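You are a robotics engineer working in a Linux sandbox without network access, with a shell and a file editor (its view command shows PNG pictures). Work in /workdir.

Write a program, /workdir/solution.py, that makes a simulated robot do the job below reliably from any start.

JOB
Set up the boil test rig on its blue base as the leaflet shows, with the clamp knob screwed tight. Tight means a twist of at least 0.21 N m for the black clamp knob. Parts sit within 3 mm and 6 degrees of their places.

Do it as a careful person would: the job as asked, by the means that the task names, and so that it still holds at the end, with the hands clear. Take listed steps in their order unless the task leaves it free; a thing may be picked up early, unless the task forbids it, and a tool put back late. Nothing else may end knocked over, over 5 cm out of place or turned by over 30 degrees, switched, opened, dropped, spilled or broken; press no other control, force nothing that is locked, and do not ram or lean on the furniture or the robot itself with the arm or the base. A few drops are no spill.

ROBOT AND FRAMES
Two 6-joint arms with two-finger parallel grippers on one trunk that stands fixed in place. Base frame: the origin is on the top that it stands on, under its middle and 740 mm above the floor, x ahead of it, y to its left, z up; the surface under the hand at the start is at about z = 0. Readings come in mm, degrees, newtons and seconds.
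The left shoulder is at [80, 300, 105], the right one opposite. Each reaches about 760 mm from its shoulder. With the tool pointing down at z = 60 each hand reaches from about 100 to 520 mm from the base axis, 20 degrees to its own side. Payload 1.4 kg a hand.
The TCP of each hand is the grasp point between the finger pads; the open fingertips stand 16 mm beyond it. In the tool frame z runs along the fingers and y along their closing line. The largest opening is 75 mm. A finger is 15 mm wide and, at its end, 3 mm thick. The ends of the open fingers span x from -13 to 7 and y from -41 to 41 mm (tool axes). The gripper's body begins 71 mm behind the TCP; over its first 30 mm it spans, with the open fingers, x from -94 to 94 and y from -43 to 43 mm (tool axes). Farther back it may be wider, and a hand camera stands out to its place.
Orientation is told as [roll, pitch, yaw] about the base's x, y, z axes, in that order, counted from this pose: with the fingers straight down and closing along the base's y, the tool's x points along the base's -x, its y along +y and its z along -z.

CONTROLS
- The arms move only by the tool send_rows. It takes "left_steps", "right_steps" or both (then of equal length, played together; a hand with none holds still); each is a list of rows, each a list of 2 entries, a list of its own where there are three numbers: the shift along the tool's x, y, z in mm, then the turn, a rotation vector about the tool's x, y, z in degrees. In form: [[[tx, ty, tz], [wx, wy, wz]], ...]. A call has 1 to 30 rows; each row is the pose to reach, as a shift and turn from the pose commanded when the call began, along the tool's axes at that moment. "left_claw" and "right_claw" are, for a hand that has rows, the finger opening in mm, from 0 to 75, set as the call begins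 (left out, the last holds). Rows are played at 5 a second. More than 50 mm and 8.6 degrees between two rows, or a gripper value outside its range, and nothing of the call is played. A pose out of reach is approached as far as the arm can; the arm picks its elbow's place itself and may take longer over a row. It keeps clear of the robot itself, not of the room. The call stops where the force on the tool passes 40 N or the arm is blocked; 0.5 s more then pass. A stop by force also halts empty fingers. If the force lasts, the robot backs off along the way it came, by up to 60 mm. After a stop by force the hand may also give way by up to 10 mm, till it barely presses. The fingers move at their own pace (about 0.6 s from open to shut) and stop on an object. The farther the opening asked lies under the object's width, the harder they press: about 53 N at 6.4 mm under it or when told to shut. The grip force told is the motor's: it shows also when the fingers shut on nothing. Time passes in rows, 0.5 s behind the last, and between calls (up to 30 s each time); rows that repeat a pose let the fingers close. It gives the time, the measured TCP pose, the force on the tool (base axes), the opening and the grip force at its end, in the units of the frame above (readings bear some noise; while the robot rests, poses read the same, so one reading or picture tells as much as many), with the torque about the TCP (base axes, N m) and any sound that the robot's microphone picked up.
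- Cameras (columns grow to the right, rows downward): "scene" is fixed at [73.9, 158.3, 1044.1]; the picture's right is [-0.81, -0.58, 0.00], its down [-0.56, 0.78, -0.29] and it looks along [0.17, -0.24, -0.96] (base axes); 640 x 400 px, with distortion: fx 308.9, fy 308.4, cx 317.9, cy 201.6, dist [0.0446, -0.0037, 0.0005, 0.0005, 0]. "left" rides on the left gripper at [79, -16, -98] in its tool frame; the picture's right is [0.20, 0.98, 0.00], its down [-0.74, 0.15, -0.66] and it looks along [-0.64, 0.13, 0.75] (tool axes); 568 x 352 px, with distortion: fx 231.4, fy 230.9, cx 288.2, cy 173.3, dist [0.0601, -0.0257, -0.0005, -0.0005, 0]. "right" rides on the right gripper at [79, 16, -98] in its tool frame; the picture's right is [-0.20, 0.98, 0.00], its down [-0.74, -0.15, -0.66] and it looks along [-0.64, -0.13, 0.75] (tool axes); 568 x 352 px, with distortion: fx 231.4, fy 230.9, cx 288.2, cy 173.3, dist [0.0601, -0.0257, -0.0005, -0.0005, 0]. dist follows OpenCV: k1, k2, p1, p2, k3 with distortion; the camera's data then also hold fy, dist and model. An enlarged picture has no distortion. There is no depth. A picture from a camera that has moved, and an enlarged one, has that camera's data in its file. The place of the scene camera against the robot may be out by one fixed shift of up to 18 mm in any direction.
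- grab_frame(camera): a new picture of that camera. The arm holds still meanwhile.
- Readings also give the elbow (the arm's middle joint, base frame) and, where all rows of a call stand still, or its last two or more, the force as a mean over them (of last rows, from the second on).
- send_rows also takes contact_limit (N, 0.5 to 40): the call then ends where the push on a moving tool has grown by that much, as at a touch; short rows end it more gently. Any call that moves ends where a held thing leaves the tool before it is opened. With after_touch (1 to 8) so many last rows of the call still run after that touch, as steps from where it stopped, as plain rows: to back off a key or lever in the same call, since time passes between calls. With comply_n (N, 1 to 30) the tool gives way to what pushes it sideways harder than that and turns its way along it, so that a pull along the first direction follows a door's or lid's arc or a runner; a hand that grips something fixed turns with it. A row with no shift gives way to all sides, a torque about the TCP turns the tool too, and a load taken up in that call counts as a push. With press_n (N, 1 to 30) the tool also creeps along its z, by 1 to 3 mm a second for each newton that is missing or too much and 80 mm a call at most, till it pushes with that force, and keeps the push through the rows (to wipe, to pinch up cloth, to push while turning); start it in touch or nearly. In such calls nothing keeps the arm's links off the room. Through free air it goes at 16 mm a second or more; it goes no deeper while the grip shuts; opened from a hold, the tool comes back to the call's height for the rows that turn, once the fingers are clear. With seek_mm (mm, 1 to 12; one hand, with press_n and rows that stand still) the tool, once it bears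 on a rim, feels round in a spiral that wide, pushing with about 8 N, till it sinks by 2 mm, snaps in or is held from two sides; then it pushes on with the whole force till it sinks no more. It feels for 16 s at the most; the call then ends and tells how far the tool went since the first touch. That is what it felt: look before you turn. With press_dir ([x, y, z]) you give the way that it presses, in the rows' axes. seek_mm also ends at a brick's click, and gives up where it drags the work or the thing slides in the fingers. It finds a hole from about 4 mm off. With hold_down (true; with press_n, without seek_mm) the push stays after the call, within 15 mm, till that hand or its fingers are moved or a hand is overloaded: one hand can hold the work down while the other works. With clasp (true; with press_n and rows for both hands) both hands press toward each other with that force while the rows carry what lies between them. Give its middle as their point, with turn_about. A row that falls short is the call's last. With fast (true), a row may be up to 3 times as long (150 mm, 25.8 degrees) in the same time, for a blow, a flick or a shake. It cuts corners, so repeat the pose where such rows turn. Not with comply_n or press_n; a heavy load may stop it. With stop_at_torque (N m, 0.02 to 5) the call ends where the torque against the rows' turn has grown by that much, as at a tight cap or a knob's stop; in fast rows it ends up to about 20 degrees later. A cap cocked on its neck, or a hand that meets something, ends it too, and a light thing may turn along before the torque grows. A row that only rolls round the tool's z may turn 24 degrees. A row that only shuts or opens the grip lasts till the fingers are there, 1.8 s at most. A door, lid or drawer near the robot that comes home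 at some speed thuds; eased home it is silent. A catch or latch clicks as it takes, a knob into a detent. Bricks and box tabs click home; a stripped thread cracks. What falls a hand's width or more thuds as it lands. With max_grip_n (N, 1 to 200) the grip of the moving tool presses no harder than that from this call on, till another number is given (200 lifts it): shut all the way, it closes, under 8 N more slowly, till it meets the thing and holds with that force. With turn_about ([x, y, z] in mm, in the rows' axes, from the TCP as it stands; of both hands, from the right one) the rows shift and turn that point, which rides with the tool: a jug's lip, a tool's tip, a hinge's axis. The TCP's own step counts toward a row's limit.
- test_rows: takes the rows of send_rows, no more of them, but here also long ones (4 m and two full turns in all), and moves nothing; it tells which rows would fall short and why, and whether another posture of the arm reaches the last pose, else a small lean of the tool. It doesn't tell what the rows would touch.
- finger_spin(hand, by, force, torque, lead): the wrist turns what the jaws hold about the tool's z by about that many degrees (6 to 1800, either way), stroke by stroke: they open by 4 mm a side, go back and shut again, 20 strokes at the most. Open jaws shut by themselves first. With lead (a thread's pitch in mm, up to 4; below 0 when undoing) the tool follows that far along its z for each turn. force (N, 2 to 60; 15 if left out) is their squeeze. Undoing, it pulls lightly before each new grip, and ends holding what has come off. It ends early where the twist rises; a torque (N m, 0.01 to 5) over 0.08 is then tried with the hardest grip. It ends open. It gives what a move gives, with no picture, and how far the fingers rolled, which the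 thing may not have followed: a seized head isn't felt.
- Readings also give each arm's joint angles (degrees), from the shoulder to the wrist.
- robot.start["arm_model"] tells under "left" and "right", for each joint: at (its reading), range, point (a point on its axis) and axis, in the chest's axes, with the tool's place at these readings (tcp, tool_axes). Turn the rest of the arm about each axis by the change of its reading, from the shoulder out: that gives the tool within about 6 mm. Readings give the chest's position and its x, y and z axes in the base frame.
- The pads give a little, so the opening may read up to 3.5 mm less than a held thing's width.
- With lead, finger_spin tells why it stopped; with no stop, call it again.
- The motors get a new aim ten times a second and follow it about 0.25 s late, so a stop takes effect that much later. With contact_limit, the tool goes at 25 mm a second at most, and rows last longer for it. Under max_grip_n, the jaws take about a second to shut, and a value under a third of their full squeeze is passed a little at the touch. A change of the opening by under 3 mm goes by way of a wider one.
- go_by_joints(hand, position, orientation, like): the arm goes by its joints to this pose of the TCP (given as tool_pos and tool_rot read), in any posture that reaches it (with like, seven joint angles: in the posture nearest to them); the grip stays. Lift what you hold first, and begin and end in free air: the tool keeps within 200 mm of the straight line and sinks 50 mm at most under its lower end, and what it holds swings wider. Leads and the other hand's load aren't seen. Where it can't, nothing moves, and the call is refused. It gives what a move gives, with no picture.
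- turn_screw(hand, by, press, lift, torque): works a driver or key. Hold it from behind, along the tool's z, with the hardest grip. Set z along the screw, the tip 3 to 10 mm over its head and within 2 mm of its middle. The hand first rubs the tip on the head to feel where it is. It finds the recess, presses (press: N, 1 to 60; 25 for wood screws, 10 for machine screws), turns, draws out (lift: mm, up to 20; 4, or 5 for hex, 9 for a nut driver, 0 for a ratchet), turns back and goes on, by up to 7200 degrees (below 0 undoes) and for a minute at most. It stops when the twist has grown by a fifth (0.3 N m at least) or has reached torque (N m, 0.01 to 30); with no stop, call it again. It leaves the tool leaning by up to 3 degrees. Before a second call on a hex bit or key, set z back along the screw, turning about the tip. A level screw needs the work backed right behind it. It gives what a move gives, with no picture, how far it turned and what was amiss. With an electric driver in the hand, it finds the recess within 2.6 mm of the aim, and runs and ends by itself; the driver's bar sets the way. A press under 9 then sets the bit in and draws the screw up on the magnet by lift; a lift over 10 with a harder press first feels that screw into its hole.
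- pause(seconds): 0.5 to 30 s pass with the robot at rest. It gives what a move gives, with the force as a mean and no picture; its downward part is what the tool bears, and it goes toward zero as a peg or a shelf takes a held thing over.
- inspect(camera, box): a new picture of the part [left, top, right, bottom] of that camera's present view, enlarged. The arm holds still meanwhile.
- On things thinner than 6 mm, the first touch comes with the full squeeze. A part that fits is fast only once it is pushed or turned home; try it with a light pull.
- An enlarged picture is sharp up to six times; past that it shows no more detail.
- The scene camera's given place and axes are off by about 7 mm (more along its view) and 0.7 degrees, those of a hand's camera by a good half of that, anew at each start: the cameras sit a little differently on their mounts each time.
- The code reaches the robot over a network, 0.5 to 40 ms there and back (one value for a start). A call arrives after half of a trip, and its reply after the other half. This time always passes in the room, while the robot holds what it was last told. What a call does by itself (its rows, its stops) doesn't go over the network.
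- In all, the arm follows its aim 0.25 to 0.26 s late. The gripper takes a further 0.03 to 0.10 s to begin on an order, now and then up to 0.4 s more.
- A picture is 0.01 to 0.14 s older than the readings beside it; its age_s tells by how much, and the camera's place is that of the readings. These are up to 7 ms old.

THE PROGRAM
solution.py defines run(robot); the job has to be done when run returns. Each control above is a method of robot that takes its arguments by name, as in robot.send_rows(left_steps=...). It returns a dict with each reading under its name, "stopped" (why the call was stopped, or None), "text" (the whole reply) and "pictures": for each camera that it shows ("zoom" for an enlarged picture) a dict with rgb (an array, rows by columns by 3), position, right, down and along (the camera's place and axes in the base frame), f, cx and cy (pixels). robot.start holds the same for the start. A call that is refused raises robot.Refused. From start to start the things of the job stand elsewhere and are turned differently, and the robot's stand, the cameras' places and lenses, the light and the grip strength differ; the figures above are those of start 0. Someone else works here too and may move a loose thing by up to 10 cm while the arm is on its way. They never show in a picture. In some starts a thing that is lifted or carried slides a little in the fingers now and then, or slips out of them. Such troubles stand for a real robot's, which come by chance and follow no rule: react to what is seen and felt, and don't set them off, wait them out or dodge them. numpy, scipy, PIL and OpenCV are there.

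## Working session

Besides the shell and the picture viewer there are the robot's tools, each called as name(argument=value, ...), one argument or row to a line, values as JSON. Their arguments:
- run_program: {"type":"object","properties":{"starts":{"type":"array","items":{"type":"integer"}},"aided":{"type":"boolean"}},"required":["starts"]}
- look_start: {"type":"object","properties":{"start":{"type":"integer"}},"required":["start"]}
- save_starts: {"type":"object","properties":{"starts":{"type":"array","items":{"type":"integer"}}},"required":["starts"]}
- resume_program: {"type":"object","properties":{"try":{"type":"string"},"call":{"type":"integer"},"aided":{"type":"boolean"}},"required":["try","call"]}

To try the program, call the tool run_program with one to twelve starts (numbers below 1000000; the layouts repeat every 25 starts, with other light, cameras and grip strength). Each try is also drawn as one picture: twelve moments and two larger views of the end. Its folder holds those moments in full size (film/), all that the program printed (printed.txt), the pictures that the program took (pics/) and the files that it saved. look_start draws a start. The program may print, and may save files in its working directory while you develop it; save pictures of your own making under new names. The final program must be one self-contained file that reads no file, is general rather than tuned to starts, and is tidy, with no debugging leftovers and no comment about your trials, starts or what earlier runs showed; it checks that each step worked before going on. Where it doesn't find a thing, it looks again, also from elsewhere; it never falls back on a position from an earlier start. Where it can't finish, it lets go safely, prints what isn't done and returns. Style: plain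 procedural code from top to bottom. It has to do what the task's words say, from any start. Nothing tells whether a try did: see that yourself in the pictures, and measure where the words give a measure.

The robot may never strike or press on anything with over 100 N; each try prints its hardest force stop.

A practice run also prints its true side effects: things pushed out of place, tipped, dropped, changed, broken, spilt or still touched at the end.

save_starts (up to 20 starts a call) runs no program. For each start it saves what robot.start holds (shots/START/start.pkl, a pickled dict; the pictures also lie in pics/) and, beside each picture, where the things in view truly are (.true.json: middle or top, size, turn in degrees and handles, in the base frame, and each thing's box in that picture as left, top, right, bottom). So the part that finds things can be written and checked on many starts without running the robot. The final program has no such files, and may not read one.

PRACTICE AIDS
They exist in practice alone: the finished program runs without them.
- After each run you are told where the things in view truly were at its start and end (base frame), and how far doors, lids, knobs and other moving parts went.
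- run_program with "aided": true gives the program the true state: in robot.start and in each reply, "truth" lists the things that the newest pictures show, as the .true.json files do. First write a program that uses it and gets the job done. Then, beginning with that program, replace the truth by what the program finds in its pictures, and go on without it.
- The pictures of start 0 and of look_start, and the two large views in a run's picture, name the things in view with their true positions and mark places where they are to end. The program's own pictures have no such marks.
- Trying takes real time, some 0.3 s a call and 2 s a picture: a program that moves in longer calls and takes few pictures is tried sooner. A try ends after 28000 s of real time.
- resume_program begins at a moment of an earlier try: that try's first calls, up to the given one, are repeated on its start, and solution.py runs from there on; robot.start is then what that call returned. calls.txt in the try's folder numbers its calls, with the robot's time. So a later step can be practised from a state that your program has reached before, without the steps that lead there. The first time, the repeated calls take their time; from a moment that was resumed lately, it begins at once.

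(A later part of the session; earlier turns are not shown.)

```bash
cd /workdir; cat src/c_fit.py src/e_space.py; cat exp/wrap.py exp/e12.py exp/e15.py
```

```text
# ---------------------------------------------------------------- pictures and edge fitting
# A picture keeps its lens data and its tones on a log scale, so that edges count alike in light and shade.
# It may also tell which of its cells are clear of all that is known already; then only those count.

CELL = 4
LOG_TONE = np.log(np.arange(256) + 20.0).astype(np.float32)


def picture_of(shot):
    rgb = np.ascontiguousarray(shot["rgb"])
    return {"rgb": rgb, "tone": cv2.GaussianBlur(LOG_TONE[rgb], (0, 0), 0.7), "f": float(shot["f"]),
            "centre": np.array([shot["cx"], shot["cy"]], float), "size": np.array(rgb.shape[1::-1])}


def project(pic, points):
    return pic["f"] * points[..., :2] / np.maximum(points[..., 2:], 1.0) + pic["centre"]


def in_frame(pic, points, border=3):
    uv = project(pic, points)
    inside = (points[..., 2] > 15) & (uv >= border).all(-1) & (uv < pic["size"] - 1 - border).all(-1)
    if "clear" in pic:
        inside[inside] = pic["clear"][tuple(uv[inside].astype(int).T // CELL)]
    return inside


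def sample(image, uv):
    return cv2.remap(image, uv.astype(np.float32), None, cv2.INTER_LINEAR, borderMode=cv2.BORDER_REPLICATE)


def visible_edges(pic, shape, T, count, blockers=()):
    """The shape's edge points that the picture shows; T and the blockers' poses are in the camera's frame."""
    points, ways, worth, share = edge_points(shape, inverse(T)[:3, 3], count, lambda points: in_frame(pic, apply(T, points)))
    keep = np.ones(len(points), bool)
    for other, To in blockers:
        back = inverse(To)
        keep[keep] = ~hidden(other, back[:3, 3], apply(back @ T, points[keep]))
    return points[keep], ways[keep], worth[keep], share * keep.sum() / max(len(keep), 1)


def edge_normals(pic, T, points, ways):
    seen = apply(T, points)
    uv = project(pic, seen)
    along = unit(project(pic, seen + 0.1 * ways @ T[:3, :3].T) - uv)
    return uv, np.stack([-along[:, 1], along[:, 0]], 1), along


def edge_strength(pic, uv, across, along, offsets):
    """How sharply the tone changes across each edge at each offset, less what changes along it."""
    spots = uv[:, None] + offsets[None, :, None] * across[:, None]

    def tone(a, b):
        return sample(pic["tone"], spots + (a * across + b * along)[:, None])

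    corners = tone(1, 1.5), tone(1, -1.5), tone(-1, 1.5), tone(-1, -1.5)
    step = np.linalg.norm(corners[0] + corners[1] - corners[2] - corners[3] + tone(1, 0) - tone(-1, 0), axis=2) / 3
    drift = np.linalg.norm(corners[0] - corners[1] + corners[2] - corners[3], axis=2) / 3
    return np.maximum(step - drift, 0)


def edge_candidates(pic, uv, across, along, reach):
    """For each point, the offsets of the edges found across it and how much each counts (0 to 1)."""
    offsets = np.arange(-reach - 1, reach + 2.0)
    g = edge_strength(pic, uv, across, along, offsets)
    before, here, after = g[:, :-2], g[:, 1:-1], g[:, 2:]
    peak = (here > before) & (here >= after)
    exact = offsets[1:-1] + np.clip(0.5 * (after - before) / np.maximum(2 * here - before - after, 1e-6), -0.5, 0.5)
    weight = np.where(peak, here ** 2 / (here ** 2 + 0.06 ** 2), 0) * (0.5 + 0.5 * here / (here.max(1, keepdims=True) + 1e-6))
    best = np.argsort(-weight, 1)[:, :5]
    return np.take_along_axis(exact, best, 1), np.take_along_axis(weight, best, 1)


def match(found, weight, offset, spread):
    """Each point's distance to the edge that best explains it, and the trust in that."""
    likely = weight * np.exp(-0.5 * ((found - offset[:, None]) / spread) ** 2)
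    total = likely.sum(1)
    return (likely * found).sum(1) / np.maximum(total, 1e-9) - offset, total / (total + 0.15)


def motion_rows(pic, T, points, across, middle):
    """Pixels that each point moves across its edge per mm and degree of the shape's own motion."""
    seen = apply(T, points)
    flat = seen[:, :2] / seen[:, 2:]
    pull = np.column_stack([across, -(across * flat).sum(1)]) * (pic["f"] / seen[:, 2:]) @ T[:3, :3]
    return np.hstack([pull, np.radians(np.cross(points - middle, pull))])


def nudge(step, middle):
    R = turn(step[3:])
    return pose(middle + step[:3] - R @ middle, R)


def nudge_of(T, middle):
    return np.concatenate([apply(T, middle) - middle, rotvec_of(T[:3, :3])])


def fit_pose(shape, T, sights, prior, reach=(10, 5, 2.5), count=320, start=np.zeros(6)):
    """Move a shape from T, nudged by start, till its edges lie on those in the pictures.

    sights holds (picture, camera pose, blockers); prior is the information (6 x 6) that holds the shape to T, on
    its own axes. Gives the pose, the share of its edges that is in view, the share of these that was found, the
    evidence (the length found beyond chance) and the information that the pictures add.
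    """
    middle = shape["middle"]
    fit = Record(pose=T @ nudge(start, middle), in_view=0.0, share=0.0, evidence=0.0, told=np.zeros((6, 6)))
    for pixels in reach:
        data, fit.in_view = [], 0.0
        for pic, C, blockers in sights:
            back = inverse(C)
            points, ways, worth, in_view = visible_edges(pic, shape, back @ fit.pose, count, [(m, back @ To) for m, To in blockers])
            fit.in_view = max(fit.in_view, in_view)
            if len(points) > 5:
                uv, across, along = edge_normals(pic, back @ fit.pose, points, ways)
                data.append((motion_rows(pic, back @ fit.pose, points, across, middle), worth,
                             *edge_candidates(pic, uv, across, along, math.ceil(max(1.5 * pixels, 4)))))
        if not data:
            break
        J, worth, found, weight = (np.concatenate(column) for column in zip(*data))
        gone, step = nudge_of(inverse(T) @ fit.pose, middle), np.zeros(6)
        for spread in pixels * np.array([0.8, 0.8, 0.65, 0.5, 0.4, 0.4]):
            miss, trust = match(found, weight, J @ step, spread)
            w = trust * worth / (worth.max() * POINTS_PER_CLUE * max(spread, 1.0) ** 2)
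            fit.told = J.T @ (J * w[:, None])
            step += np.linalg.solve(fit.told + prior, J.T @ (w * miss) - prior @ (gone + step))
        met = (weight * np.exp(-0.5 * ((found - (J @ step)[:, None]) / max(0.55 * reach[-1], 1.3)) ** 2)).max(1)
        fit.pose, fit.share, fit.evidence = fit.pose @ nudge(step, middle), met @ worth / worth.sum(), (met - CHANCE) @ worth
    return fit


CHANCE = 0.42
POINTS_PER_CLUE = 6.0


def held_by(mm, degrees):
    return np.diag(1.0 / np.concatenate([np.broadcast_to(mm, 3), np.broadcast_to(degrees, 3)]) ** 2)


def edge_maps(pic, shrink):
    """For eight directions, how much of an edge runs that way at each pixel of the shrunk picture."""
    tone = cv2.resize(pic["tone"], None, fx=1 / shrink, fy=1 / shrink, interpolation=cv2.INTER_AREA)
    gx, gy = (cv2.Sobel(tone, cv2.CV_32F, dx, 1 - dx, scale=0.25) for dx in (1, 0))
    xx, xy, yy = (gx * gx).sum(2), (gx * gy).sum(2), (gy * gy).sum(2)
    power = np.hypot(xx - yy, 2 * xy) * (pic["shown"][::shrink, ::shrink][:len(xx), :len(xx)] if "shown" in pic else 1)
    way, strength = np.arctan2(2 * xy, xx - yy), power / (power + 0.08 ** 2)
    maps = [strength * np.maximum(np.cos(way - k * math.pi / 4), 0) ** 2 for k in range(8)]
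    return np.array([cv2.GaussianBlur(here, (0, 0), 0.8) - 0.6 * cv2.blur(here, (13, 13)) for here in maps], np.float32)


def outline_of(kind, eye):
    """The kind's edge points as seen from about that direction."""
    cell = tuple(np.round(5 * unit(eye - kind.middle)))
    if cell not in kind.outlines:
        kind.outlines[cell] = edge_points(kind.shape, kind.middle + 350 * unit(cell), 130)[:3]
    return kind.outlines[cell]


def best_shifts(pic, kind, poses, pixels, shrink):
    """Slide the edges over the picture for each pose in the camera's frame; its best score and shift in pixels."""
    r = int(pixels / shrink)
    maps = np.pad(edge_maps(pic, shrink), [(0, 0)] + [(2 * r + 1, 2 * r + 1)] * 2)
    windows = np.lib.stride_tricks.sliding_window_view(maps, (2 * r + 1, 2 * r + 1), (1, 2))
    found = []
    for T in poses:
        points, ways, worth = outline_of(kind, -T[:3, 3] @ T[:3, :3])
        uv, across, _ = edge_normals(pic, T, points, ways)
        x, y = np.clip(np.round((uv + 0.5) / shrink + r + 0.5), 0, np.array(windows.shape[2:0:-1]) - 1).astype(int).T
        directions = np.round(np.arctan2(across[:, 1], across[:, 0]) * 8 / math.pi).astype(int) % 8
        score = np.einsum("n,nyx->xy", worth.astype(np.float32), windows[directions, y, x]) - 0.15 * worth.sum()
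        found.append((score.max(), shrink * (np.array(np.unravel_index(score.argmax(), score.shape), float) - r)))
    return found


# ---------------------------------------------------------------- the robot's body and the room around it
# The robot is a set of balls (x, y, z, radius); all that it must keep clear of is a list of blocks.

def beads(a, b, radius, count):
    return np.column_stack([np.linspace(a, b, count), np.full(count, float(radius))])


FINGER_SECTIONS = np.array([(16, -5, -0.45, 2.25), (-10.6, -29, 0.4, 7.1), (-27, -42, 1.2, 14), (-49, -85, 2.3, 23), (-64, -95, 2.5, 26)])
PINCH = np.array([1.0, 0.0, 10.0])
WIDEST = 75.0


def finger_beads(z):
    back, inner, outer = (np.interp(-z, -FINGER_SECTIONS[:, 0], column) for column in FINGER_SECTIONS.T[1:])
    r = (outer - inner) / 2
    return beads((7 - r, inner + r, z), (back + r, inner + r, z), r, 2 + int((7 - back - 2 * r) / max(1.7 * r, 4.5)))


FINGER_BALLS = np.vstack([finger_beads(z) for z in (14.6, 10, 5, -1, -8, -16, -25, -36, -48, -60)])
PALM_BALLS = np.vstack([beads((x, -32, -72), (x, 32, -72), 21, 4) for x in (-78, -55, -32, -9)]
                       + [beads((x, -42, -60), (x, 42, -60), 7, 8) for x in (-91, 4)]
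                       + [beads((-44, 0, -100), (-44, 0, -190), 33, 4)])
LINK_BALLS = {1: beads((0, 0, 150), (0, 0, 264), 50, 4), 2: beads((5, 0, 50), (215, 0, 60), 47, 6),
              3: np.array([(0, 0, 0, 46), (35, 0, 45, 38), (74, 0, 56, 42), (74, 0, 0, 38.0)])}
MAST = [drum(52, 0, 48, (-5, 0)), drum(40, 48, 130, (-10, 0)), block((-88, 0, 330), (28, 28, 250), 28, turn(-Y * 18.6)),
        box((-220, -90, 560), (-30, 90, 800))]
FOOT_BLOCKS = [box((-40, -102, 0), (38, 102, 7)), drum(46, 0, 150, (6, 0))]
FOOT_ZONE = np.vstack([balls for y in (-300, 300) for balls in (beads((68, y - 79, 38), (68, y + 79, 38), 35, 7), [(60, y, 107, 50)])])
SHOULDER_ZONE = np.array([(-9, 0, 2, 57), (-14, 0, 45, 52), (-10, 0, 90, 48), (0, 0, 135, 45.0)])
TABLE = box((-2000, -2000, -500), (2000, 2000, 0))


def gripper_mesh(opening):
    finger = loft([[(7, opening / 2 + outer, z), (back, opening / 2 + outer, z), (back, opening / 2 + inner, z),
                    (7, opening / 2 + inner, z)] for z, back, inner, outer in FINGER_SECTIONS[::-1]])
    other = finger[0] * [1, -1, 1], finger[1][:, ::-1]
    return mesh(finger, other, prism([(52, 48, -88), (52, 48, -56)], (-43, 0)), lathe([(30, -200), (30, -88)], (-44, 0), sides=8))


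def hand_balls(arm, opening):
    """The fingers, and the palm with its camera, in the tool's frame."""
    finger = FINGER_BALLS + [0, opening / 2, 0, 0]
    camera = arm.given_mount[:3, 3] - 13 * arm.given_mount[:3, 2]
    return [np.vstack([finger, finger * [1, -1, 1, 1]]),
            np.vstack([PALM_BALLS, beads((-14, 0, -120), camera - 8 * Z, 11, 8), [(*camera, 21)]])]


def link_balls(frames):
    return np.concatenate([apply(frames[k], balls[:, :3]) for k, balls in LINK_BALLS.items()], -2), \
        np.concatenate([balls[:, 3] for balls in LINK_BALLS.values()])


def own_clearance(arm, q):
    """How far the hand keeps from the zones round the feet and shoulders that the robot will not enter."""
    frames = chain(arm.foot, q)
    back, balls = inverse(frames[-1]), arm.hull
    zone = np.concatenate([apply(back, FOOT_ZONE[:, :3]), apply(back @ frames[1], SHOULDER_ZONE[:, :3])], -2).astype(np.float32)
    squares = (zone ** 2).sum(-1)[..., None] - 2 * zone @ balls[:, :3].T + (balls[:, :3] ** 2).sum(1)
    return ((np.sqrt(np.abs(squares)) - balls[:, 3]).min(-1) - np.r_[FOOT_ZONE[:, 3], SHOULDER_ZONE[:, 3]]).min(-1)


def arm_blocks(arm, q, opening=WIDEST):
    """An arm in that posture, as something for the other arm to keep clear of."""
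    frames = chain(arm.foot, q)
    half = opening / 2
    palm = [box((-95, -half - 28, -92), (10, half + 28, -30)), box((-45, -half - 15, -30), (8, half + 15, 17)),
            drum(32, -200, -88, (-44, 0)), box((-14, -32, -132), (104, 32, -92))]
    return moved(frames[-1], palm) + [drum(r, p[2] - r, p[2] + r, p[:2]) for p, r in zip(*link_balls(frames))]


def stacked(blocks):
    frames, halves, corners = (np.array(column, np.float32) for column in zip(*blocks))
    return frames[:, :3, 3], frames[:, :3, :3], halves, corners, (np.abs(frames[:, :3, :3]) @ halves[..., None])[..., 0]


def clearance(balls, radii, stack, enough):
    """How far each set of balls (sets x balls x 3) keeps from the stacked blocks, counted up to enough."""
    centres, axes, halves, corners, extents = stack
    balls, radii = balls.astype(np.float32), np.asarray(radii, np.float32)
    low, high = (balls - radii[..., None]).min(1) - enough, (balls + radii[..., None]).max(1) + enough
    pairs = np.argwhere(((low[:, None] < centres + extents) & (high[:, None] > centres - extents)).all(2))
    least = np.full(len(balls), float(enough))
    for first in range(0, len(pairs), 1000):
        i, k = pairs[first:first + 1000].T
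        out = np.abs((balls[i] - centres[k, None]) @ axes[k]) - halves[k, None]
        a, b, up = out[..., 0] + corners[k, None], out[..., 1] + corners[k, None], out[..., 2]
        flat = np.sqrt(np.maximum(a, 0) ** 2 + np.maximum(b, 0) ** 2) + np.minimum(np.maximum(a, b), 0) - corners[k, None]
        far = np.sqrt(np.maximum(flat, 0) ** 2 + np.maximum(up, 0) ** 2) + np.minimum(np.maximum(flat, up), 0)
        np.minimum.at(least, i, (far - radii).min(1))
    return least


def arm_clearance(arm, q, groups, stack, enough):
    """How far the arm and the groups of balls on its tool keep from the blocks, in each posture."""
    frames = chain(arm.foot, q)
    sets = [link_balls(frames)] + [(apply(frames[-1], group[:, :3]), group[:, 3]) for group in groups]
    return np.min([clearance(balls, radii, stack, enough) for balls, radii in sets], 0)


def supports(job):
    return [TABLE] + (moved(job.bench, [BOARD]) if job.base else [])


def obstacles(job, *without):
    """All that stands on or around the bench, the arms aside."""
    blocks = MAST + [b for arm in job.arms.values() for b in moved(arm.foot, FOOT_BLOCKS)]
    if job.base:
        blocks += moved(job.bench, FURNITURE + ([] if job.leaflet else [LEAFLET_ROOM]))
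    return blocks + [b for thing in job.things if not thing.held and thing not in without for b in moved(thing.pose, thing.kind.blocks)]


def other_arm(job, arm):
    return job.arms["left" if arm.hand == "right" else "right"]


# ---------------------------------------------------------------- paths

SWEEP = np.array([7.0, 7.0, 6.0, 4.5, 3.5, 2.5])
MARGIN = 14.0
OVER_LOOSE_PARTS = box((-2000, -2000, -500), (2000, 2000, 62))


def sweep(a, b):
    """About how many millimetres the hand sweeps between two postures."""
    return np.linalg.norm((a - b) * SWEEP, axis=-1)


def find_path(job, arm, start, goal, groups, stack):
    """Postures from start to goal with free straight ways between them, high over the bench; near the ends the margins may be less."""
    ends, stacks = np.array([start, goal]), (stack, stacked([OVER_LOOSE_PARTS]))
    at_ends = np.array([arm_clearance(arm, ends, groups, blocks, MARGIN) for blocks in stacks])
    least_room = min(2, room_of(arm, ends).min() - 0.5)
    above = solve_joints(arm.foot, shifted(chain(arm.foot, ends)[-1], np.array([20, 45, 90])[:, None, None] * Z)).reshape(-1, 6)

    def free(q, grace):
        need = np.minimum((at_ends[:, None] + 0.12 * np.maximum(sweep(q[:, None], ends) - grace, 0)).min(2), MARGIN) - 1
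        return ([arm_clearance(arm, q, groups, blocks, MARGIN) for blocks in stacks] >= need).all(0) & (room_of(arm, q) >= least_room)

    def passable(a, b, grace):
        return free(np.linspace(a, b, 3 + int(sweep(a, b) / 14))[1:-1], grace).all()

    if passable(start, goal, 0):
        return ends
    for count, grace in ((120, 0), (250, 0), (300, 60)):
        mix, tuck = job.dice.uniform(-0.3, 1.3, (count, 1)).clip(0, 1), job.dice.uniform(0, 1, (count, 1)) ** 2
        nodes = start + mix * (goal - start)
        nodes += tuck * (arm.home - nodes) * [0, 1, 1, 0.5, 0.5, 0] + job.dice.normal(size=(count, 6)) * 50 / SWEEP
        nodes = np.vstack([above, np.clip(nodes, LOWEST + 8, HIGHEST - 8)])
        nodes = np.vstack([ends, nodes[free(nodes, grace)]])
        lengths, sound = sweep(nodes[:, None], nodes) + 30, set()
        for _ in range(count):
            before = dijkstra(lengths, indices=1, return_predecessors=True)[1]
            if before[0] < 0:
                break
            route = [0]
            while route[-1] != 1:
                route.append(before[route[-1]])
            for a, b in zip(route, route[1:]):
                if (a, b) not in sound and not passable(nodes[a], nodes[b], grace):
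                    lengths[a, b] = lengths[b, a] = np.inf
                    break
                sound.add((a, b))
            else:
                return nodes[route]
    arm.barred += [goal] * int(sweep(goal, arm.home) > 100)
    raise Trouble(f"no free way for the {arm.hand} arm")
def run(robot):
    try: run2(Counted(robot))
    except Trouble as t: builtins.print('GAVE UP',t)
    except Exception: builtins.print(''.join(traceback.format_exc().splitlines(True)[-7:]))
    finally: save()
def run2(robot):
    job=new_job(robot)
    try:
        get_ready(job); job.wide_views.clear()
        print(job.reading['time'],job.base.pose[:2,3],len(loose(job)))
        for i,st in enumerate(LEAFLET_STEPS):
            checkpoint(job,i); mount(job,st)
        builtins.print('ALL DONE',job.reading['time'])
    except Trouble as t: builtins.print('GAVE UP',t)
    withdraw(job)
    keep('end',state=state(job))
def run2(robot):
    job=restore(robot,CK); job.reading=robot.start; job.stopped=None
    for a in job.arms.values(): a.barred=[]; a.rig=None
    robot.calls=int(CK[:-4].split('_')[-1])
    for i in range(len(job.mounted),15):
        checkpoint(job,i); mount(job,LEAFLET_STEPS[i])
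    for a in job.arms.values(): go_home(job,a)
CK='/workdir/runs/024_start5/ck_11_608.pkl'
```

```bash
cd /workdir; cat src/g_view.py; cat w/ed.py; cat mk.sh
```

```text
# ---------------------------------------------------------------- taking pictures

def camera_pose(arm, error, q):
    return true_tool(arm, error, q) @ arm.given_mount @ nudge(error[CAMERA_SEAT], np.zeros(3))


def look(job, arm, points=None):
    """A picture from this hand's camera, enlarged to the points if any are given."""
    if not job.at_rest:
        rest(job)
    q, size = read_joints(job, arm), arm.lens["size"]
    C = camera_pose(arm, arm.error, q)
    middle, half = size / 2, size / 2
    if points is not None:
        flat = (project(arm.lens, apply(inverse(C), points)) - arm.lens["centre"]).clip(-size, size) / arm.lens["f"]
        uv = flat * (1 + arm.bulge * (flat ** 2).sum(1, keepdims=True).clip(0, 0.6)) * arm.lens["f"] + arm.lens["centre"]
        half = np.clip((np.ptp(uv, axis=0) / size).max(), 1 / 5.5, 1) * size / 2
        middle = np.clip((uv.min(0) + uv.max(0)) / 2, half, size - half)
    frame = [int(round(v)) for v in (*(middle - half), *(middle + half))]
    pic = picture_of(job.robot.inspect(camera=arm.hand, box=frame)["pictures"]["zoom"])
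    return {**pic, "pose": C, "joints": q, "arm": arm, "grippers": grippers_of(job)}


def grippers_of(job):
    return [(gripper_mesh(opening_of(job, arm)), tool_pose(job, arm)) for arm in job.arms.values()]


def corners_around(centre, half):
    return np.array(centre) + np.array(half) * [(x, y, z) for x in (-1, 1) for y in (-1, 1) for z in (-1, 1)]


def outlooks(job, arm, middle):
    """Postures from all around that have the point in the picture beyond the fingertips, with the camera's pose in each."""
    side, slant, distance, roll, u, v = job.dice.uniform((0, 3, 170, 0, -35, -32), (360, 70, 560, 360, 35, -3), (30000, 6)).T
    R = spin(Z, side) @ spin(X, 180 - slant) @ spin(Z, roll)
    C = pose(middle - distance[:, None] * R[:, :, 2], R @ spin(X, v) @ spin(Y, u))
    T = C @ inverse(arm.given_mount)
    q = solve_joints(arm.foot, T)
    keep = (joint_room(q) > 9) & (np.abs(q[:, 4]) < 62) & (wrist_reach(q) > LEAST_WRIST_REACH + 45) & (T[:, 2, 3] > 95) & (C[:, 0, 3] > 20)
    return q[keep], C[keep]


def in_the_open(lens, points):
    """Which points lie in the picture and clear of the nearly shut fingers?"""
    u, v = np.moveaxis(project(lens, points) - lens["centre"], -1, 0) / lens["f"]
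    return in_frame(lens, points, 14) & ((v < -0.2) | (np.abs(u) > 0.3 + 0.75 * v))


def blocked(eye, points, blocks):
    """Which lines of sight from the eye to the points pass through a block, or close by it?"""
    hit, rays = np.zeros(len(points), bool), (points - eye).astype(np.float32).T
    for P, half, _ in blocks:
        start, ways = (eye - P[:3, 3]) @ P[:3, :3], P[:3, :3].T.astype(np.float32) @ rays + 1e-6
        a, b = ((side * (half + 2) - start).astype(np.float32)[:, None] / ways for side in (-1, 1))
        hit |= np.maximum(np.minimum(a, b).max(0), 0) < np.minimum(np.maximum(a, b).min(0), 1)
    return hit


def best_views(job, arms, points, liking, without=None, keep_off=(), margin=MARGIN, checks=40):
    """Free postures that show the points, as (arm, posture), best first; liking rates postures and eyes."""
    rated = []
    for arm in arms:
        q, C = outlooks(job, arm, points.mean(0))
        if not len(q):
            continue
        shown = in_the_open(arm.lens, (points - C[:, None, :3, 3]) @ C[:, :3, :3]).mean(1)
        score = 6 * shown + liking(arm, q, C[:, :3, 3]) - sweep(q, posture(job, arm)) / 1500
        best = np.argsort(-score)[:600]
        other = other_arm(job, arm)
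        idle = arm_blocks(other, other.home if len(arms) > 1 else posture(job, other), opening_of(job, other))
        room = arm_clearance(arm, q[best], hand_balls(arm, NARROW), stacked([OVER_LOOSE_PARTS, *obstacles(job), *idle, *keep_off]), margin)
        for k in best[(room >= margin) & (room_of(arm, q[best]) > 3)][:checks]:
            hiding = obstacles(job, without) + idle + arm_blocks(arm, q[k])[4:]
            rated.append((score[k] - 6 * blocked(C[k, :3, 3], points, hiding).mean(), arm, q[k]))
    return [(arm, q) for _, arm, q in sorted(rated, key=lambda entry: -entry[0])]


def take_view(job, views, clear_other=True):
    """Go to the first of the views that there is a way to; gives the arm."""
    for arm, q in views[:4]:
        try:
            if clear_other:
                go_home(job, other_arm(job, arm))
            if sweep(q, posture(job, arm)) > 20:
                travel(job, arm, q, NARROW)
            return arm
        except Trouble:
            continue
    raise Trouble("no place to look from")


def elevation(ways):
    return np.degrees(np.arcsin(unit(ways)[..., 2]))


def from_above(pic, middle, half, scale):
    """The level square around middle as the camera would see it looking straight down, at scale mm a pixel."""
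    eye, steps = pic["pose"][:3, 3], np.arange(-int(half / scale), int(half / scale) + 1) * scale
    spots = middle + np.stack(np.meshgrid(steps, -steps, [0]), -1)[:, :, 0]
    seen = apply(inverse(pic["pose"]), spots)
    return {"tone": sample(pic["tone"], project(pic, seen)), "shown": in_frame(pic, seen, 1), "spots": spots, "scale": scale,
            "pose": pose(eye, np.diag([1.0, -1, -1])), "f": (eye - middle)[2] / scale, "centre": (eye - spots[0, 0])[:2] * [1, -1] / scale}


def sights_of(job, pics, *without):
    """What fit_pose needs of pictures: also the things that may stand in the way."""
    blockers = [(thing.kind.shape, thing.pose) for thing in job.things if thing not in without]
    return [(pic, pic["pose"], blockers + pic["grippers"]) for pic in pics]


def slid(pic, T, middle, pixels):
    """The pose swung about the camera so that its middle moves by these pixels."""
    seen = apply(inverse(pic["pose"]) @ T, middle)
    swing = np.degrees(np.cross(unit(seen), unit(seen + np.append(pixels, 0) * seen[2] / pic["f"])))
    return turned(T, pic["pose"][:3, :3] @ swing, pic["pose"][:3, 3])


# ---------------------------------------------------------------- the blue base and calibration

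BOARD_TOP = 9.0
# Straight ahead of the shoulder, pointing down, the fingertips lie within millimetres of their reading.
WORK_POSTURES = np.array([(0, 25, -16, 81, 0, 0), (0, -2, 30, 62, 0, 0)], float)


def fit_base(pics, T, pixels):
    """The base's pose near T as these pictures from one place show it."""
    sights = [(pic, pic["pose"], pic["grippers"]) for pic in pics]
    shifts = [best_shifts(pics[0], BASE, [inverse(pics[0]["pose"]) @ T], pixels, shrink)[0][1] for shrink in (2, 4)]
    fits = [fit_pose(BASE.shape, slid(pics[0], T, BASE.middle, shift), sights[:1], held_by(15, 4), (14, 8, 4, 2.5), 500) for shift in shifts]
    best = max(fits, key=lambda fit: fit.share)
    fine = fit_pose(BENCH, best.pose, sights, held_by(15, 4), (6, 3.5, 2), 1200)
    return Record(pose=fine.pose, share=best.share, told=fine.told)


def spot_base(pic):
    """Look for a blue plate of the right size on a ground of another colour; gives its pose or None."""
    top = from_above(pic, np.array([370, 0, BOARD_TOP + 14]), 620, 6.0)
    blue, shown = top["tone"][..., 2] - top["tone"][..., 0], top["shown"] & (np.abs(top["spots"][..., 0] - 370) < 330)
    blue[~shown] = np.median(blue[shown])
    u, v = np.meshgrid(np.arange(-150, 151, 6), np.arange(150, -151, -6))
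    guesses = []
    for yaw in range(0, 180, 12):
        c, s = heading(yaw)[:2]
        out = np.maximum(np.abs(c * u + s * v) - 67, np.abs(c * v - s * u) - 100)
        inside, around = out < 0, (out > 0) & (out < 28)
        score = cv2.filter2D(blue, -1, (inside / inside.sum() - around / around.sum()).astype(np.float32))
        guesses.append((score.max(), *top["spots"].reshape(-1, 3)[score.argmax(), :2], yaw))
    fits = [fit_base([pic], pose((x, y, BOARD_TOP), turn(Z * (yaw + flip))), 14)
            for _, x, y, yaw in sorted(guesses)[-3:] for flip in (0, 90, 180, 270)]
    best = max(fits, key=lambda fit: fit.share)
    return best.pose if best.share > 0.56 else None


def add_sighting(job, pic, T, told):
    """Keep where a picture showed the base, and work out anew the arms' errors and the base's place."""
    doubt = np.linalg.inv(told + held_by(20, 5)) + np.diag([0.5] * 3 + [0.12] * 3) ** 2
    pic["arm"].sightings.append((pic["joints"], inverse(pic["pose"]) @ T, np.linalg.cholesky(np.linalg.inv(doubt)).T))
    arms = [arm for arm in job.arms.values() if arm.sightings]
    data = [[np.array(column) for column in zip(*arm.sightings)] for arm in arms]
    middle = BENCH["middle"]

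    def misses(x):
        base, seen_off, usual_off = pose((*x[:2], BOARD_TOP), turn(Z * x[2])), [], []
        for arm, error, (q, seen, weight) in zip(arms, x[3:].reshape(len(arms), -1), data):
            off = inverse(camera_pose(arm, error, q) @ seen) @ base
            seen_off.append((weight @ np.hstack([apply(off, middle) - middle, rotvec_of(off[:, :3, :3])])[..., None])[..., 0])
            tips_off = true_tool(arm, error, WORK_POSTURES) - chain(FOOT[arm.hand], WORK_POSTURES)[-1]
            usual_off += [(error - USUAL_ERROR) / ERROR_SPREAD, tips_off[:, :3, 3].ravel() / 4]
        return np.concatenate([np.vstack(seen_off).ravel()] + usual_off)

    x = np.concatenate([job.base.pose[:2, 3], [bearing(job.base.pose[:3, 0])], *(arm.error for arm in arms)])
    count = sum(len(arm.sightings) for arm in arms)
    for round_number in range(5):
        miss = misses(x)
        slopes = np.column_stack([misses(x + 0.01 * step) - miss for step in np.eye(len(x))]) / 0.01
        weight = np.ones(len(miss))
        if round_number > 1:
            weight[:6 * count] = np.repeat(1 / np.sqrt(1 + (miss[:6 * count].reshape(-1, 6) ** 2).mean(1) / 2), 6)
        x -= np.linalg.lstsq(slopes * weight[:, None], miss * weight, rcond=None)[0]
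    job.bench = job.base.pose = pose((*x[:2], BOARD_TOP), turn(Z * x[2]))
    for arm, error in zip(arms, x[3:].reshape(len(arms), -1)):
        arm.error = error


def find_base(job):
    """Look over the bench from high up, from one place after another, till the blue base shows."""
    for x, y in ((320, 0), (320, 250), (320, -250), (200, 0), (450, 0)):
        middle = np.array([x, y, 0.0])

        def liking(arm, q, eyes):
            lowest = np.minimum(eyes[:, 2], chain(arm.foot, q)[-1][:, 2, 3])
            return elevation(eyes - middle) / 30 - (lowest < 320) * 9 - (eyes[:, 0] > 330) * 9

        arm = take_view(job, best_views(job, list(job.arms.values()), corners_around(middle, (130, 280, 0)), liking, margin=40))
        T = spot_base(look(job, arm))
        if T is not None:
            job.bench = pose((*T[:2, 3], BOARD_TOP), turn(Z * bearing(T[:3, 0])))
            job.base = new_thing(job, BASE, job.bench)
            return arm
    raise Trouble("the blue base was not found")


def calibrate(job, arm, wanted=7):
    """See the base from postures as unlike as can be, first from safely high up."""
    for _ in range(2 * wanted):
        known = len(arm.sightings)
        if known >= wanted:
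            return
        points = apply(job.base.pose, [(x, y, 5) for x in (-75, 75) for y in (-108, 108)] + [(*POST, 100), (*POST, 180)])

        def liking(_, q, eyes):
            ways, tips = eyes - points[:4].mean(0), chain(arm.foot, q)[-1][:, :3, 3]
            fresh = np.min([np.linalg.norm((q - seen) / (25, 25, 25, 25, 35, 70), axis=1) for seen in arm.visited] or [0], 0)
            risky = (tips[:, 2] < (300 if known < 2 else 170)) | (tips[:, 0] > job.base.pose[0, 3] + 110) | (wrist_reach(q) < 160)
            return np.minimum(fresh, 3) * 0.6 - np.abs(np.linalg.norm(ways, axis=1) - 330) / 250 - (elevation(ways) < 32) * 3 - risky * 9

        take_view(job, best_views(job, [arm], points, liking, job.base, margin=40 if known < 2 else 22, checks=6))
        arm.visited.append(posture(job, arm))
        rest(job, 2.0 if known < 3 else 0.5)
        pics = [look(job, arm, points.mean(0) + (1.6 if known < 2 else 1.15) * (points - points.mean(0))), look(job, arm)]
        fit = fit_base(pics, job.base.pose, pics[0]["f"] * (0.22 if known < 2 else 0.05))
        if fit.share > 0.56:
            add_sighting(job, pics[0], fit.pose, fit.told)
            job.wide_views += pics[1:] if known >= 2 else []
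    if len(arm.sightings) < 4:
        raise Trouble(f"the {arm.hand} camera could not be calibrated")


def find_leaflet(job):
    """Try the sheet's outline all along the back of the board; unless it is found, all that strip is avoided.

    The frame printed on it can pass for its lower edge, so it is taken to stand no farther back than it can.
    """
    sights, level = sights_of(job, job.wide_views), held_by((15, 15, 1), (0.3, 0.3, 2))
    starts = [job.base.pose @ pose((200, y, -BOARD_TOP)) for y in range(-300, 301, 20)]
    best = max((fit_pose(LEAFLET.shape, T, sights, level, (16, 8, 3), 120) for T in starts), key=lambda fit: fit.evidence)
    if best.share > 0.48:
        x, y, _ = (inverse(job.bench) @ best.pose)[:3, 3]
        job.leaflet = new_thing(job, LEAFLET, job.bench @ pose((min(x, 203), y, -BOARD_TOP)))


def new_thing(job, kind, T):
    job.things.append(Record(kind=kind, pose=T, held=False, seated=kind in (BASE, LEAFLET)))
    return job.things[-1]


def new_job(robot):
    arms = {}
    for hand, side in zip(HANDS, (1, -1)):
        shot, aim = robot.start["pictures"][hand], joint_reading(hand, robot.start)
        C = pose(shot["position"], Rotation.from_matrix(np.column_stack([shot["right"], shot["down"], shot["along"]])).as_matrix())
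        arms[hand] = Record(hand=hand, aim=aim, way=np.zeros(6), slack=np.zeros(6), foot=FOOT[hand], error=USUAL_ERROR.copy(), sightings=[], visited=[],
                            given_mount=inverse(chain(FOOT[hand], aim)[-1]) @ C,
                            lens={key: picture_of(shot)[key] for key in ("f", "centre", "size")}, bulge=shot["dist"][0],
                            home=np.array([side * 5.0, -36, 12, 66, 0, 0]), meant=None, barred=[], load=None, hold=None, rig=None)
        fingers, palm = hand_balls(arms[hand], WIDEST)
        arms[hand].hull = np.vstack([fingers[::3], palm[:-9], palm[-1] - [0, 0, 0, 6]]).astype(np.float32)
    return Record(robot=robot, reading=robot.start, arms=arms, dice=np.random.default_rng(0), things=[], base=None, bench=None, leaflet=None, wide_views=[],
                  mounted=[], tight=False, at_rest=True, stopped=None, last_place=None, stops=[], direct=True, setbacks=0, leeway=1.0)


def park_arms(job):
    """Turn the arms' homes away from the rig."""
    for arm in job.arms.values():
        side = np.sign(arm.foot[1, 3])
        arm.home[0] = side * np.interp(side * job.base.pose[1, 3], (-60, 180), (0, 50))


def raise_hands(job):
    """Lean each arm back from where it stands, which lifts its hand, and then fold it."""
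    for arm in job.arms.values():
        q = posture(job, arm)
        play(job, arm, paced(arm, np.linspace(q, q - [0, 22, 0, 0, 0, 0], 80), 40, 7))
        go_home(job, arm)
def sub(f,a,b):
    f=[p for p in __import__('glob').glob('/workdir/src/%s_*.py'%f)][0] if len(f)==1 else f
    s=open(f).read(); assert a in s,(f,a); open(f,'w').write(s.replace(a,b,1))
def cut(f,a,b,new):
    """replace from the start of a up to the start of b (b None: to the end)"""
    f=[p for p in __import__('glob').glob('/workdir/src/%s_*.py'%f)][0] if len(f)==1 else f
    s=open(f).read(); i=s.index(a); j=len(s) if b is None else s.index(b,i+1); open(f,'w').write(s[:i]+new+s[j:])
#!/bin/bash
cat "$@" > /workdir/solution.py; python /workdir/w/lint.py
```

```bash
cd /workdir; cat exp/log.py | cut -c1-260; echo ------; cat w/v54.py | cut -c1-240; echo -----; cat w/v50.py | cut -c1-240; echo ----; cat w/v51.py | cut -c1-240; echo ----; cat w/v58.py | cut -c1-240
```

```text
# ---- development logging (not part of the final program)
import pickle, time, traceback, os, sys, builtins
np.set_printoptions(precision=2,suppress=True,linewidth=200)
LOG=[]; COUNT=[0]; OUT=open('out.txt','w',buffering=1)
def print(*a,**k): builtins.print(*a,file=OUT,**k); OUT.flush()
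def flush():
    pickle.dump(LOG,open('log_%03d.pkl'%((COUNT[0]-1)//200),'wb')); LOG.clear()
def keep(tag,**kw):
    LOG.append(dict(tag=tag,**kw)); COUNT[0]+=1
    if len(LOG)==200: flush()
def pack(pic):
    p={k:v for k,v in pic.items() if k in('f','centre','size','pose','joints')}
    p['jpg']=cv2.imencode('.jpg',pic['rgb'],[cv2.IMWRITE_JPEG_QUALITY,93,cv2.IMWRITE_JPEG_SAMPLING_FACTOR,cv2.IMWRITE_JPEG_SAMPLING_FACTOR_444])[1]; p['hand']=pic['arm'].hand
    return p
def state(job):
    return dict(time=job.reading['time'],things=[(t.kind.name,t.pose,t.held,t.seated) for t in job.things],bench=job.bench,setbacks=job.setbacks,
      arms={h:dict(error=a.error,given_mount=a.given_mount,tool=tool_pose(job,a),opening=opening_of(job,a),hold=a.hold,aim=a.aim,home=a.home,foot=a.foot,load=a.load and job.things.index(a.load)) for h,a in job.arms.items()})
def slim(r): return {k:v for k,v in r.items() if k not in('text','pictures')}
_look=look
def look(job,arm,*a,**k):
    p=_look(job,arm,*a,**k); p['n']=COUNT[0]; keep('pic',by=sys._getframe(1).f_code.co_name,pic=pack(p),state=state(job),reading=slim(job.reading),call=job.robot.calls); return p
_play=play
def play(job,arm,aims,*a,**k):
    done=_play(job,arm,aims,*a,**k); f=sys._getframe(1); by=[]
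    while f and len(by)<4: by.append(f.f_code.co_name); f=f.f_back
    keep('play',by=by,hand=arm.hand,aims=aims,args=a,kw=k,reading=slim(job.reading),text=' '.join(x for x in job.reading['text'].split('\n') if x.startswith('heard')),tool=tool_pose(job,arm),call=job.robot.calls)
    if not done: print('  STOP',job.reading['time'],by[:3],job.stopped)
    return done
def save():
    print('cpu %.0f'%time.process_time())
    if LOG: flush()
import types
class Counted:
    def __init__(s,robot): s.robot,s.calls,s.start,s.Refused=robot,0,robot.start,robot.Refused
    def __getattr__(s,name):
        def call(**k):
            s.calls+=1; r=getattr(s.robot,name)(**k)
            if name=='send_rows' and (r['stopped'] or 'short by' in r['text']) or name=='go_by_joints' or 'heard' in r['text']:
                keep('said',call=s.calls,name=name,time=r.get('time'),text=' | '.join(x for x in r['text'].split('\n') if not x.startswith(('left_','right_','chest','time','left joints','right joints'))))
            return r
        return call
_KINDS={k.name:k for k in [BASE,LEAFLET]+[st.kind for st in LEAFLET_STEPS]}
def checkpoint(job,name):
    class P(pickle.Pickler):
        def persistent_id(s,o):
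            if o is job.robot: return 'robot'
            if o is job.wide_views: return 'none'
            if isinstance(o,Record) and _KINDS.get(getattr(o,'name',None)) is o: return o.name
        def reducer_override(s,o):
            return (types.SimpleNamespace,(),o.__dict__) if isinstance(o,Record) else NotImplemented
    job.stops=[]; job.reading=slim(job.reading)
    with open(f'ck_{name}_{job.robot.calls}.pkl','wb') as f: P(f).dump(job)
def restore(robot,path):
    class U(pickle.Unpickler):
        def persistent_load(s,p): return robot if p=='robot' else [] if p=='none' else _KINDS[p]
        def find_class(s,m,n): return Record if n=='SimpleNamespace' else super().find_class(m,n)
    return U(open(path,'rb')).load()

_refit=refit
def refit(track,sights,mm,count=400,tries=1):
    before=track.pose; ok=_refit(track,sights,mm,count,tries); by=sys._getframe(1).f_code.co_name
    kind=next((k.name for k in [BASE]+[st.kind for st in LEAFLET_STEPS] if k.shape is track.shape),None)
    tag={'watch_hold':'hold','check_seat':'seated','watch_knob':'knob'}.get(by,by)
    if kind: keep(tag,n=sights[0][0]['n'],ns=[s[0]['n'] for s in sights],kind=kind,before=before,pose=track.pose,share=track.share,in_view=track.in_view,tries=tries)
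    if tag=='seated': SEATED.append(track)
    if by=='trim' and tries>20: print('   wide trim %.2f'%track.share,np.round(nudge_of(inverse(before)@track.pose,np.array([*POST,80])),1))
    return ok
SEATED=[]
_trim=trim
def trim(job,arm,pics,things):
    _trim(job,arm,pics,things); keep('trim',n=pics[0]['n'],hand=arm.hand,share=arm.rig.share,in_view=arm.rig.in_view,off=nudge_of(FOOT[arm.hand]@inverse(arm.foot),apply(job.base.pose,(0,0,80))))
_take=take
def take(job,thing,plan):
    print(f"{job.reading['time']:.0f} s {thing.kind.name} {plan.arm.hand[0]} {plan.cost:.1f} {'' if plan.direct else 'regrip'} ",end=''); keep('grip',kind=thing.kind.name,width=plan.width,state=state(job)); _take(job,thing,plan)
_put_in=put_in
def put_in(job,arm,step,viewers,drop):
    left=_put_in(job,arm,step,viewers,drop); print(f"   left {left:.1f}/{drop:.0f} {len(viewers)}",end=''); return left
_lower=lower
def lower(job,arm,T,rises,steer,push=5.0):
    left=_lower(job,arm,T,rises,steer,push); keep('lower',left=left,rises=np.round(rises,1),off=apply(tool_pose(job,arm)@arm.hold,arm.load.kind.foot)-apply(T@arm.hold,arm.load.kind.foot))
    if left>max(min(rises),0)+2.5: print(f'   held up at {left:.1f}',end='')
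    return left
_misfit=misfit
def misfit(job,step,T):
    m=_misfit(job,step,T); t=max(SEATED[-2:],key=lambda t:t.share)
    print(f"   seen {t.share:.2f} {t.in_view:.2f} misfit {m:.1f}",np.round(nudge_of(inverse(job.base.pose@step.place)@T,step.kind.middle),1)[:5 if len(step.kind.same)>=ROUND else 6]); return m
_plan_strokes=plan_strokes
def plan_strokes(job,knob):
    p=_plan_strokes(job,knob); print(f"{job.reading['time']:.0f} s strokes of {p.stroke} {p.arm.hand} cost {p.cost:.1f}"); return p
TW=[]
_twist_felt=twist_felt
def twist_felt(job,arm,axis):
    t=_twist_felt(job,arm,axis); TW.append(t); keep('twist',felt=t,off=apply(tool_pose(job,arm),PINCH)-axis); return t
_turn_once=turn_once
def turn_once(job,plan,axis,drags,leap):
    TW.clear(); a,firm=_turn_once(job,plan,axis,drags,leap)
    if firm or a<plan.stroke: print('   firm' if firm else '   cut',a,np.round(TW[-7:],2),'z %.1f'%apply(inverse(job.base.pose),axis)[2])
    return a,firm
def _said(s,*a): Exception.__init__(s,*a); builtins.print('  !',end=' ',file=OUT) if sys._getframe(1).f_code.co_name not in('find_path','take_view') else 0
Trouble.__init__=_said
------
exec(open('show.py').read().split("\nif __name__")[0])
rows=[]
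for d in sorted(glob.glob('../runs/03[45]_*')):
    run,s=int(d.split('/')[-1][:3]),int(d.split('start')[-1]); L=load(run,s)
    for i in find(L,'take',tries=17):
        e=L[i]; kind=K[e['kind']]; p=L[e['n']]; nxt=[x['share'] for x in L[i+1:i+8] if x['tag']=='take' and x['tries']==3]
        if kind in (SCREEN,WICK,SPACER) or e['share']<SEEN: rows.append((kind.name,s,i,e['share'],e['in_view'],nxt,None)); continue
        pic=unpack(p); things=[(K[n].shape,T) for n,T,h,sd in p['state']['things'] if norm(T[:3,3]-e['before'][:3,3])>1e-3]
        sights=[(pic,pic['pose'],things+pic['grippers'])]; out=[]
        for T in (e['pose'],e['pose']@nudge(np.array([0,0,0,180.,0,0]),kind.middle)):
            tr=new_track(kind.shape,T,apply(T,kind.middle),(3,3,2),(2,2,3)); refit(tr,sights,3,tries=5)
            f=fit_pose(kind.shape,tr.pose,sights,held_by(1,1),(max(0.5*pic['f']/norm(tr.pose[:3,3]-pic['pose'][:3,3]),2),),400)
            out+=[tr.share,f.evidence]
        rows.append((kind.name,s,i,e['share'],e['in_view'],nxt,out,elevation(pic['pose'][:3,3]-e['pose'][:3,3])))
pickle.dump(rows,open('v54.pkl','wb'))
for k in K:
    r=[x for x in rows if x[0]==k]
    if not r: continue
    print(k,'shares',np.sort([x[3] for x in r])[:12].round(2),'later',np.sort([min(x[5]) for x in r if x[5] and x[3]>SEEN])[:6].round(2))
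    f=sorted([(round(x[6][2]-x[6][0],2),round(x[6][3]/x[6][1],2),x[1],round(x[7])) for x in r if x[6]],reverse=True)[:5]
    print('    flips',[tuple(float(v) for v in y) for y in f])
-----
exec(open('v46.py').read().split("\nif __name__")[0])
L=load(35,51)
for i in (62,533):
    pic,fits=replay_identify(35,51,L,i,np.array([455,-450,14.]),[POT_RING]); job=job_from(35,51,L[i],0)
    print([(round(bearing(f.pose[:3,0])),overlaps(job,POT_RING,f.pose)) for f in fits])
----
exec(open('v46.py').read().split("\nif __name__")[0])
def why(run,s,ck,kind,nth=0):
    L=load(run,s); c=int(glob.glob('/workdir/runs/%03d_start%s/ck_%s_*.pkl'%(run,s,ck))[0][:-4].split('_')[-1])
    idx=[i for i,e in enumerate(L) if e['tag']=='pic' and e['call']>c]
    scans=[i for i in idx if L[i]['by']=='scan']
    e=L[scans[1+nth]]; job=job_from(run,s,e,ck); job.mounted=[t for t in job.things if t.seated][2:]
    print('leaflet',job.leaflet and (inverse(job.bench)@job.leaflet.pose)[:3,3],job.leaflet and bearing(job.leaflet.pose[:3,0]),'bench',job.bench[:3,3])
    print([(t.kind.name,t.pose[:3,3].round().tolist(),t.pose[2,2].round(1)) for t in loose(job)])
    for th in loose(job,kind):
        keep=job.things
        for without in [None]+[t for t in keep if t is not th and norm(t.pose[:3,3]-th.pose[:3,3])<300 and t is not job.base]:
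            job.things=[t for t in keep if t is not without]
            print(without and without.kind.name,[round(float((ways_at(job,a,th,holds_of(a,kind),th.pose).costs+holds_of(a,kind).costs).min()),1) for a in job.arms.values()],end='; ')
        job.things=keep; print()
    return job,L,e
job,L,e=why(35,75,7,POT); pic=unpack(e); a=overlay(pic,[(t.kind.shape,inverse(pic['pose'])@t.pose) for t in job.things],1.5)
job,L,e=why(35,71,6,SPACER,1); pic=unpack(e); b=overlay(pic,[(t.kind.shape,inverse(pic['pose'])@t.pose) for t in job.things],1.5)
sheet([a,b],2)
----
exec(open('show.py').read().split("\nif __name__")[0])
R={}
for d in sorted(glob.glob('../runs/03[245]_*')):
    run,s=int(d.split('/')[-1][:3]),int(d.split('start')[-1]); L=load(run,s); kind=None
    for i,e in enumerate(L):
        if e['tag']=='grip': kind=e['kind']
        if e['tag']=='lower' and len(e['rises']) and list(e['rises'])!=[20,9,5,2,-1,-3,-5] and s!=73: R.setdefault(kind,[]).append((round(norm(e['off'][:2]),1),round(e['left']),s))
for k,v in R.items(): print(k,[tuple(float(y) for y in x) for x in sorted(v)[-5:]])
L=load(32,27)
for e in L:
    if e['tag']=='said' and 'left the tool' in e['text']: print(e['time'],e['text'][:80])
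```

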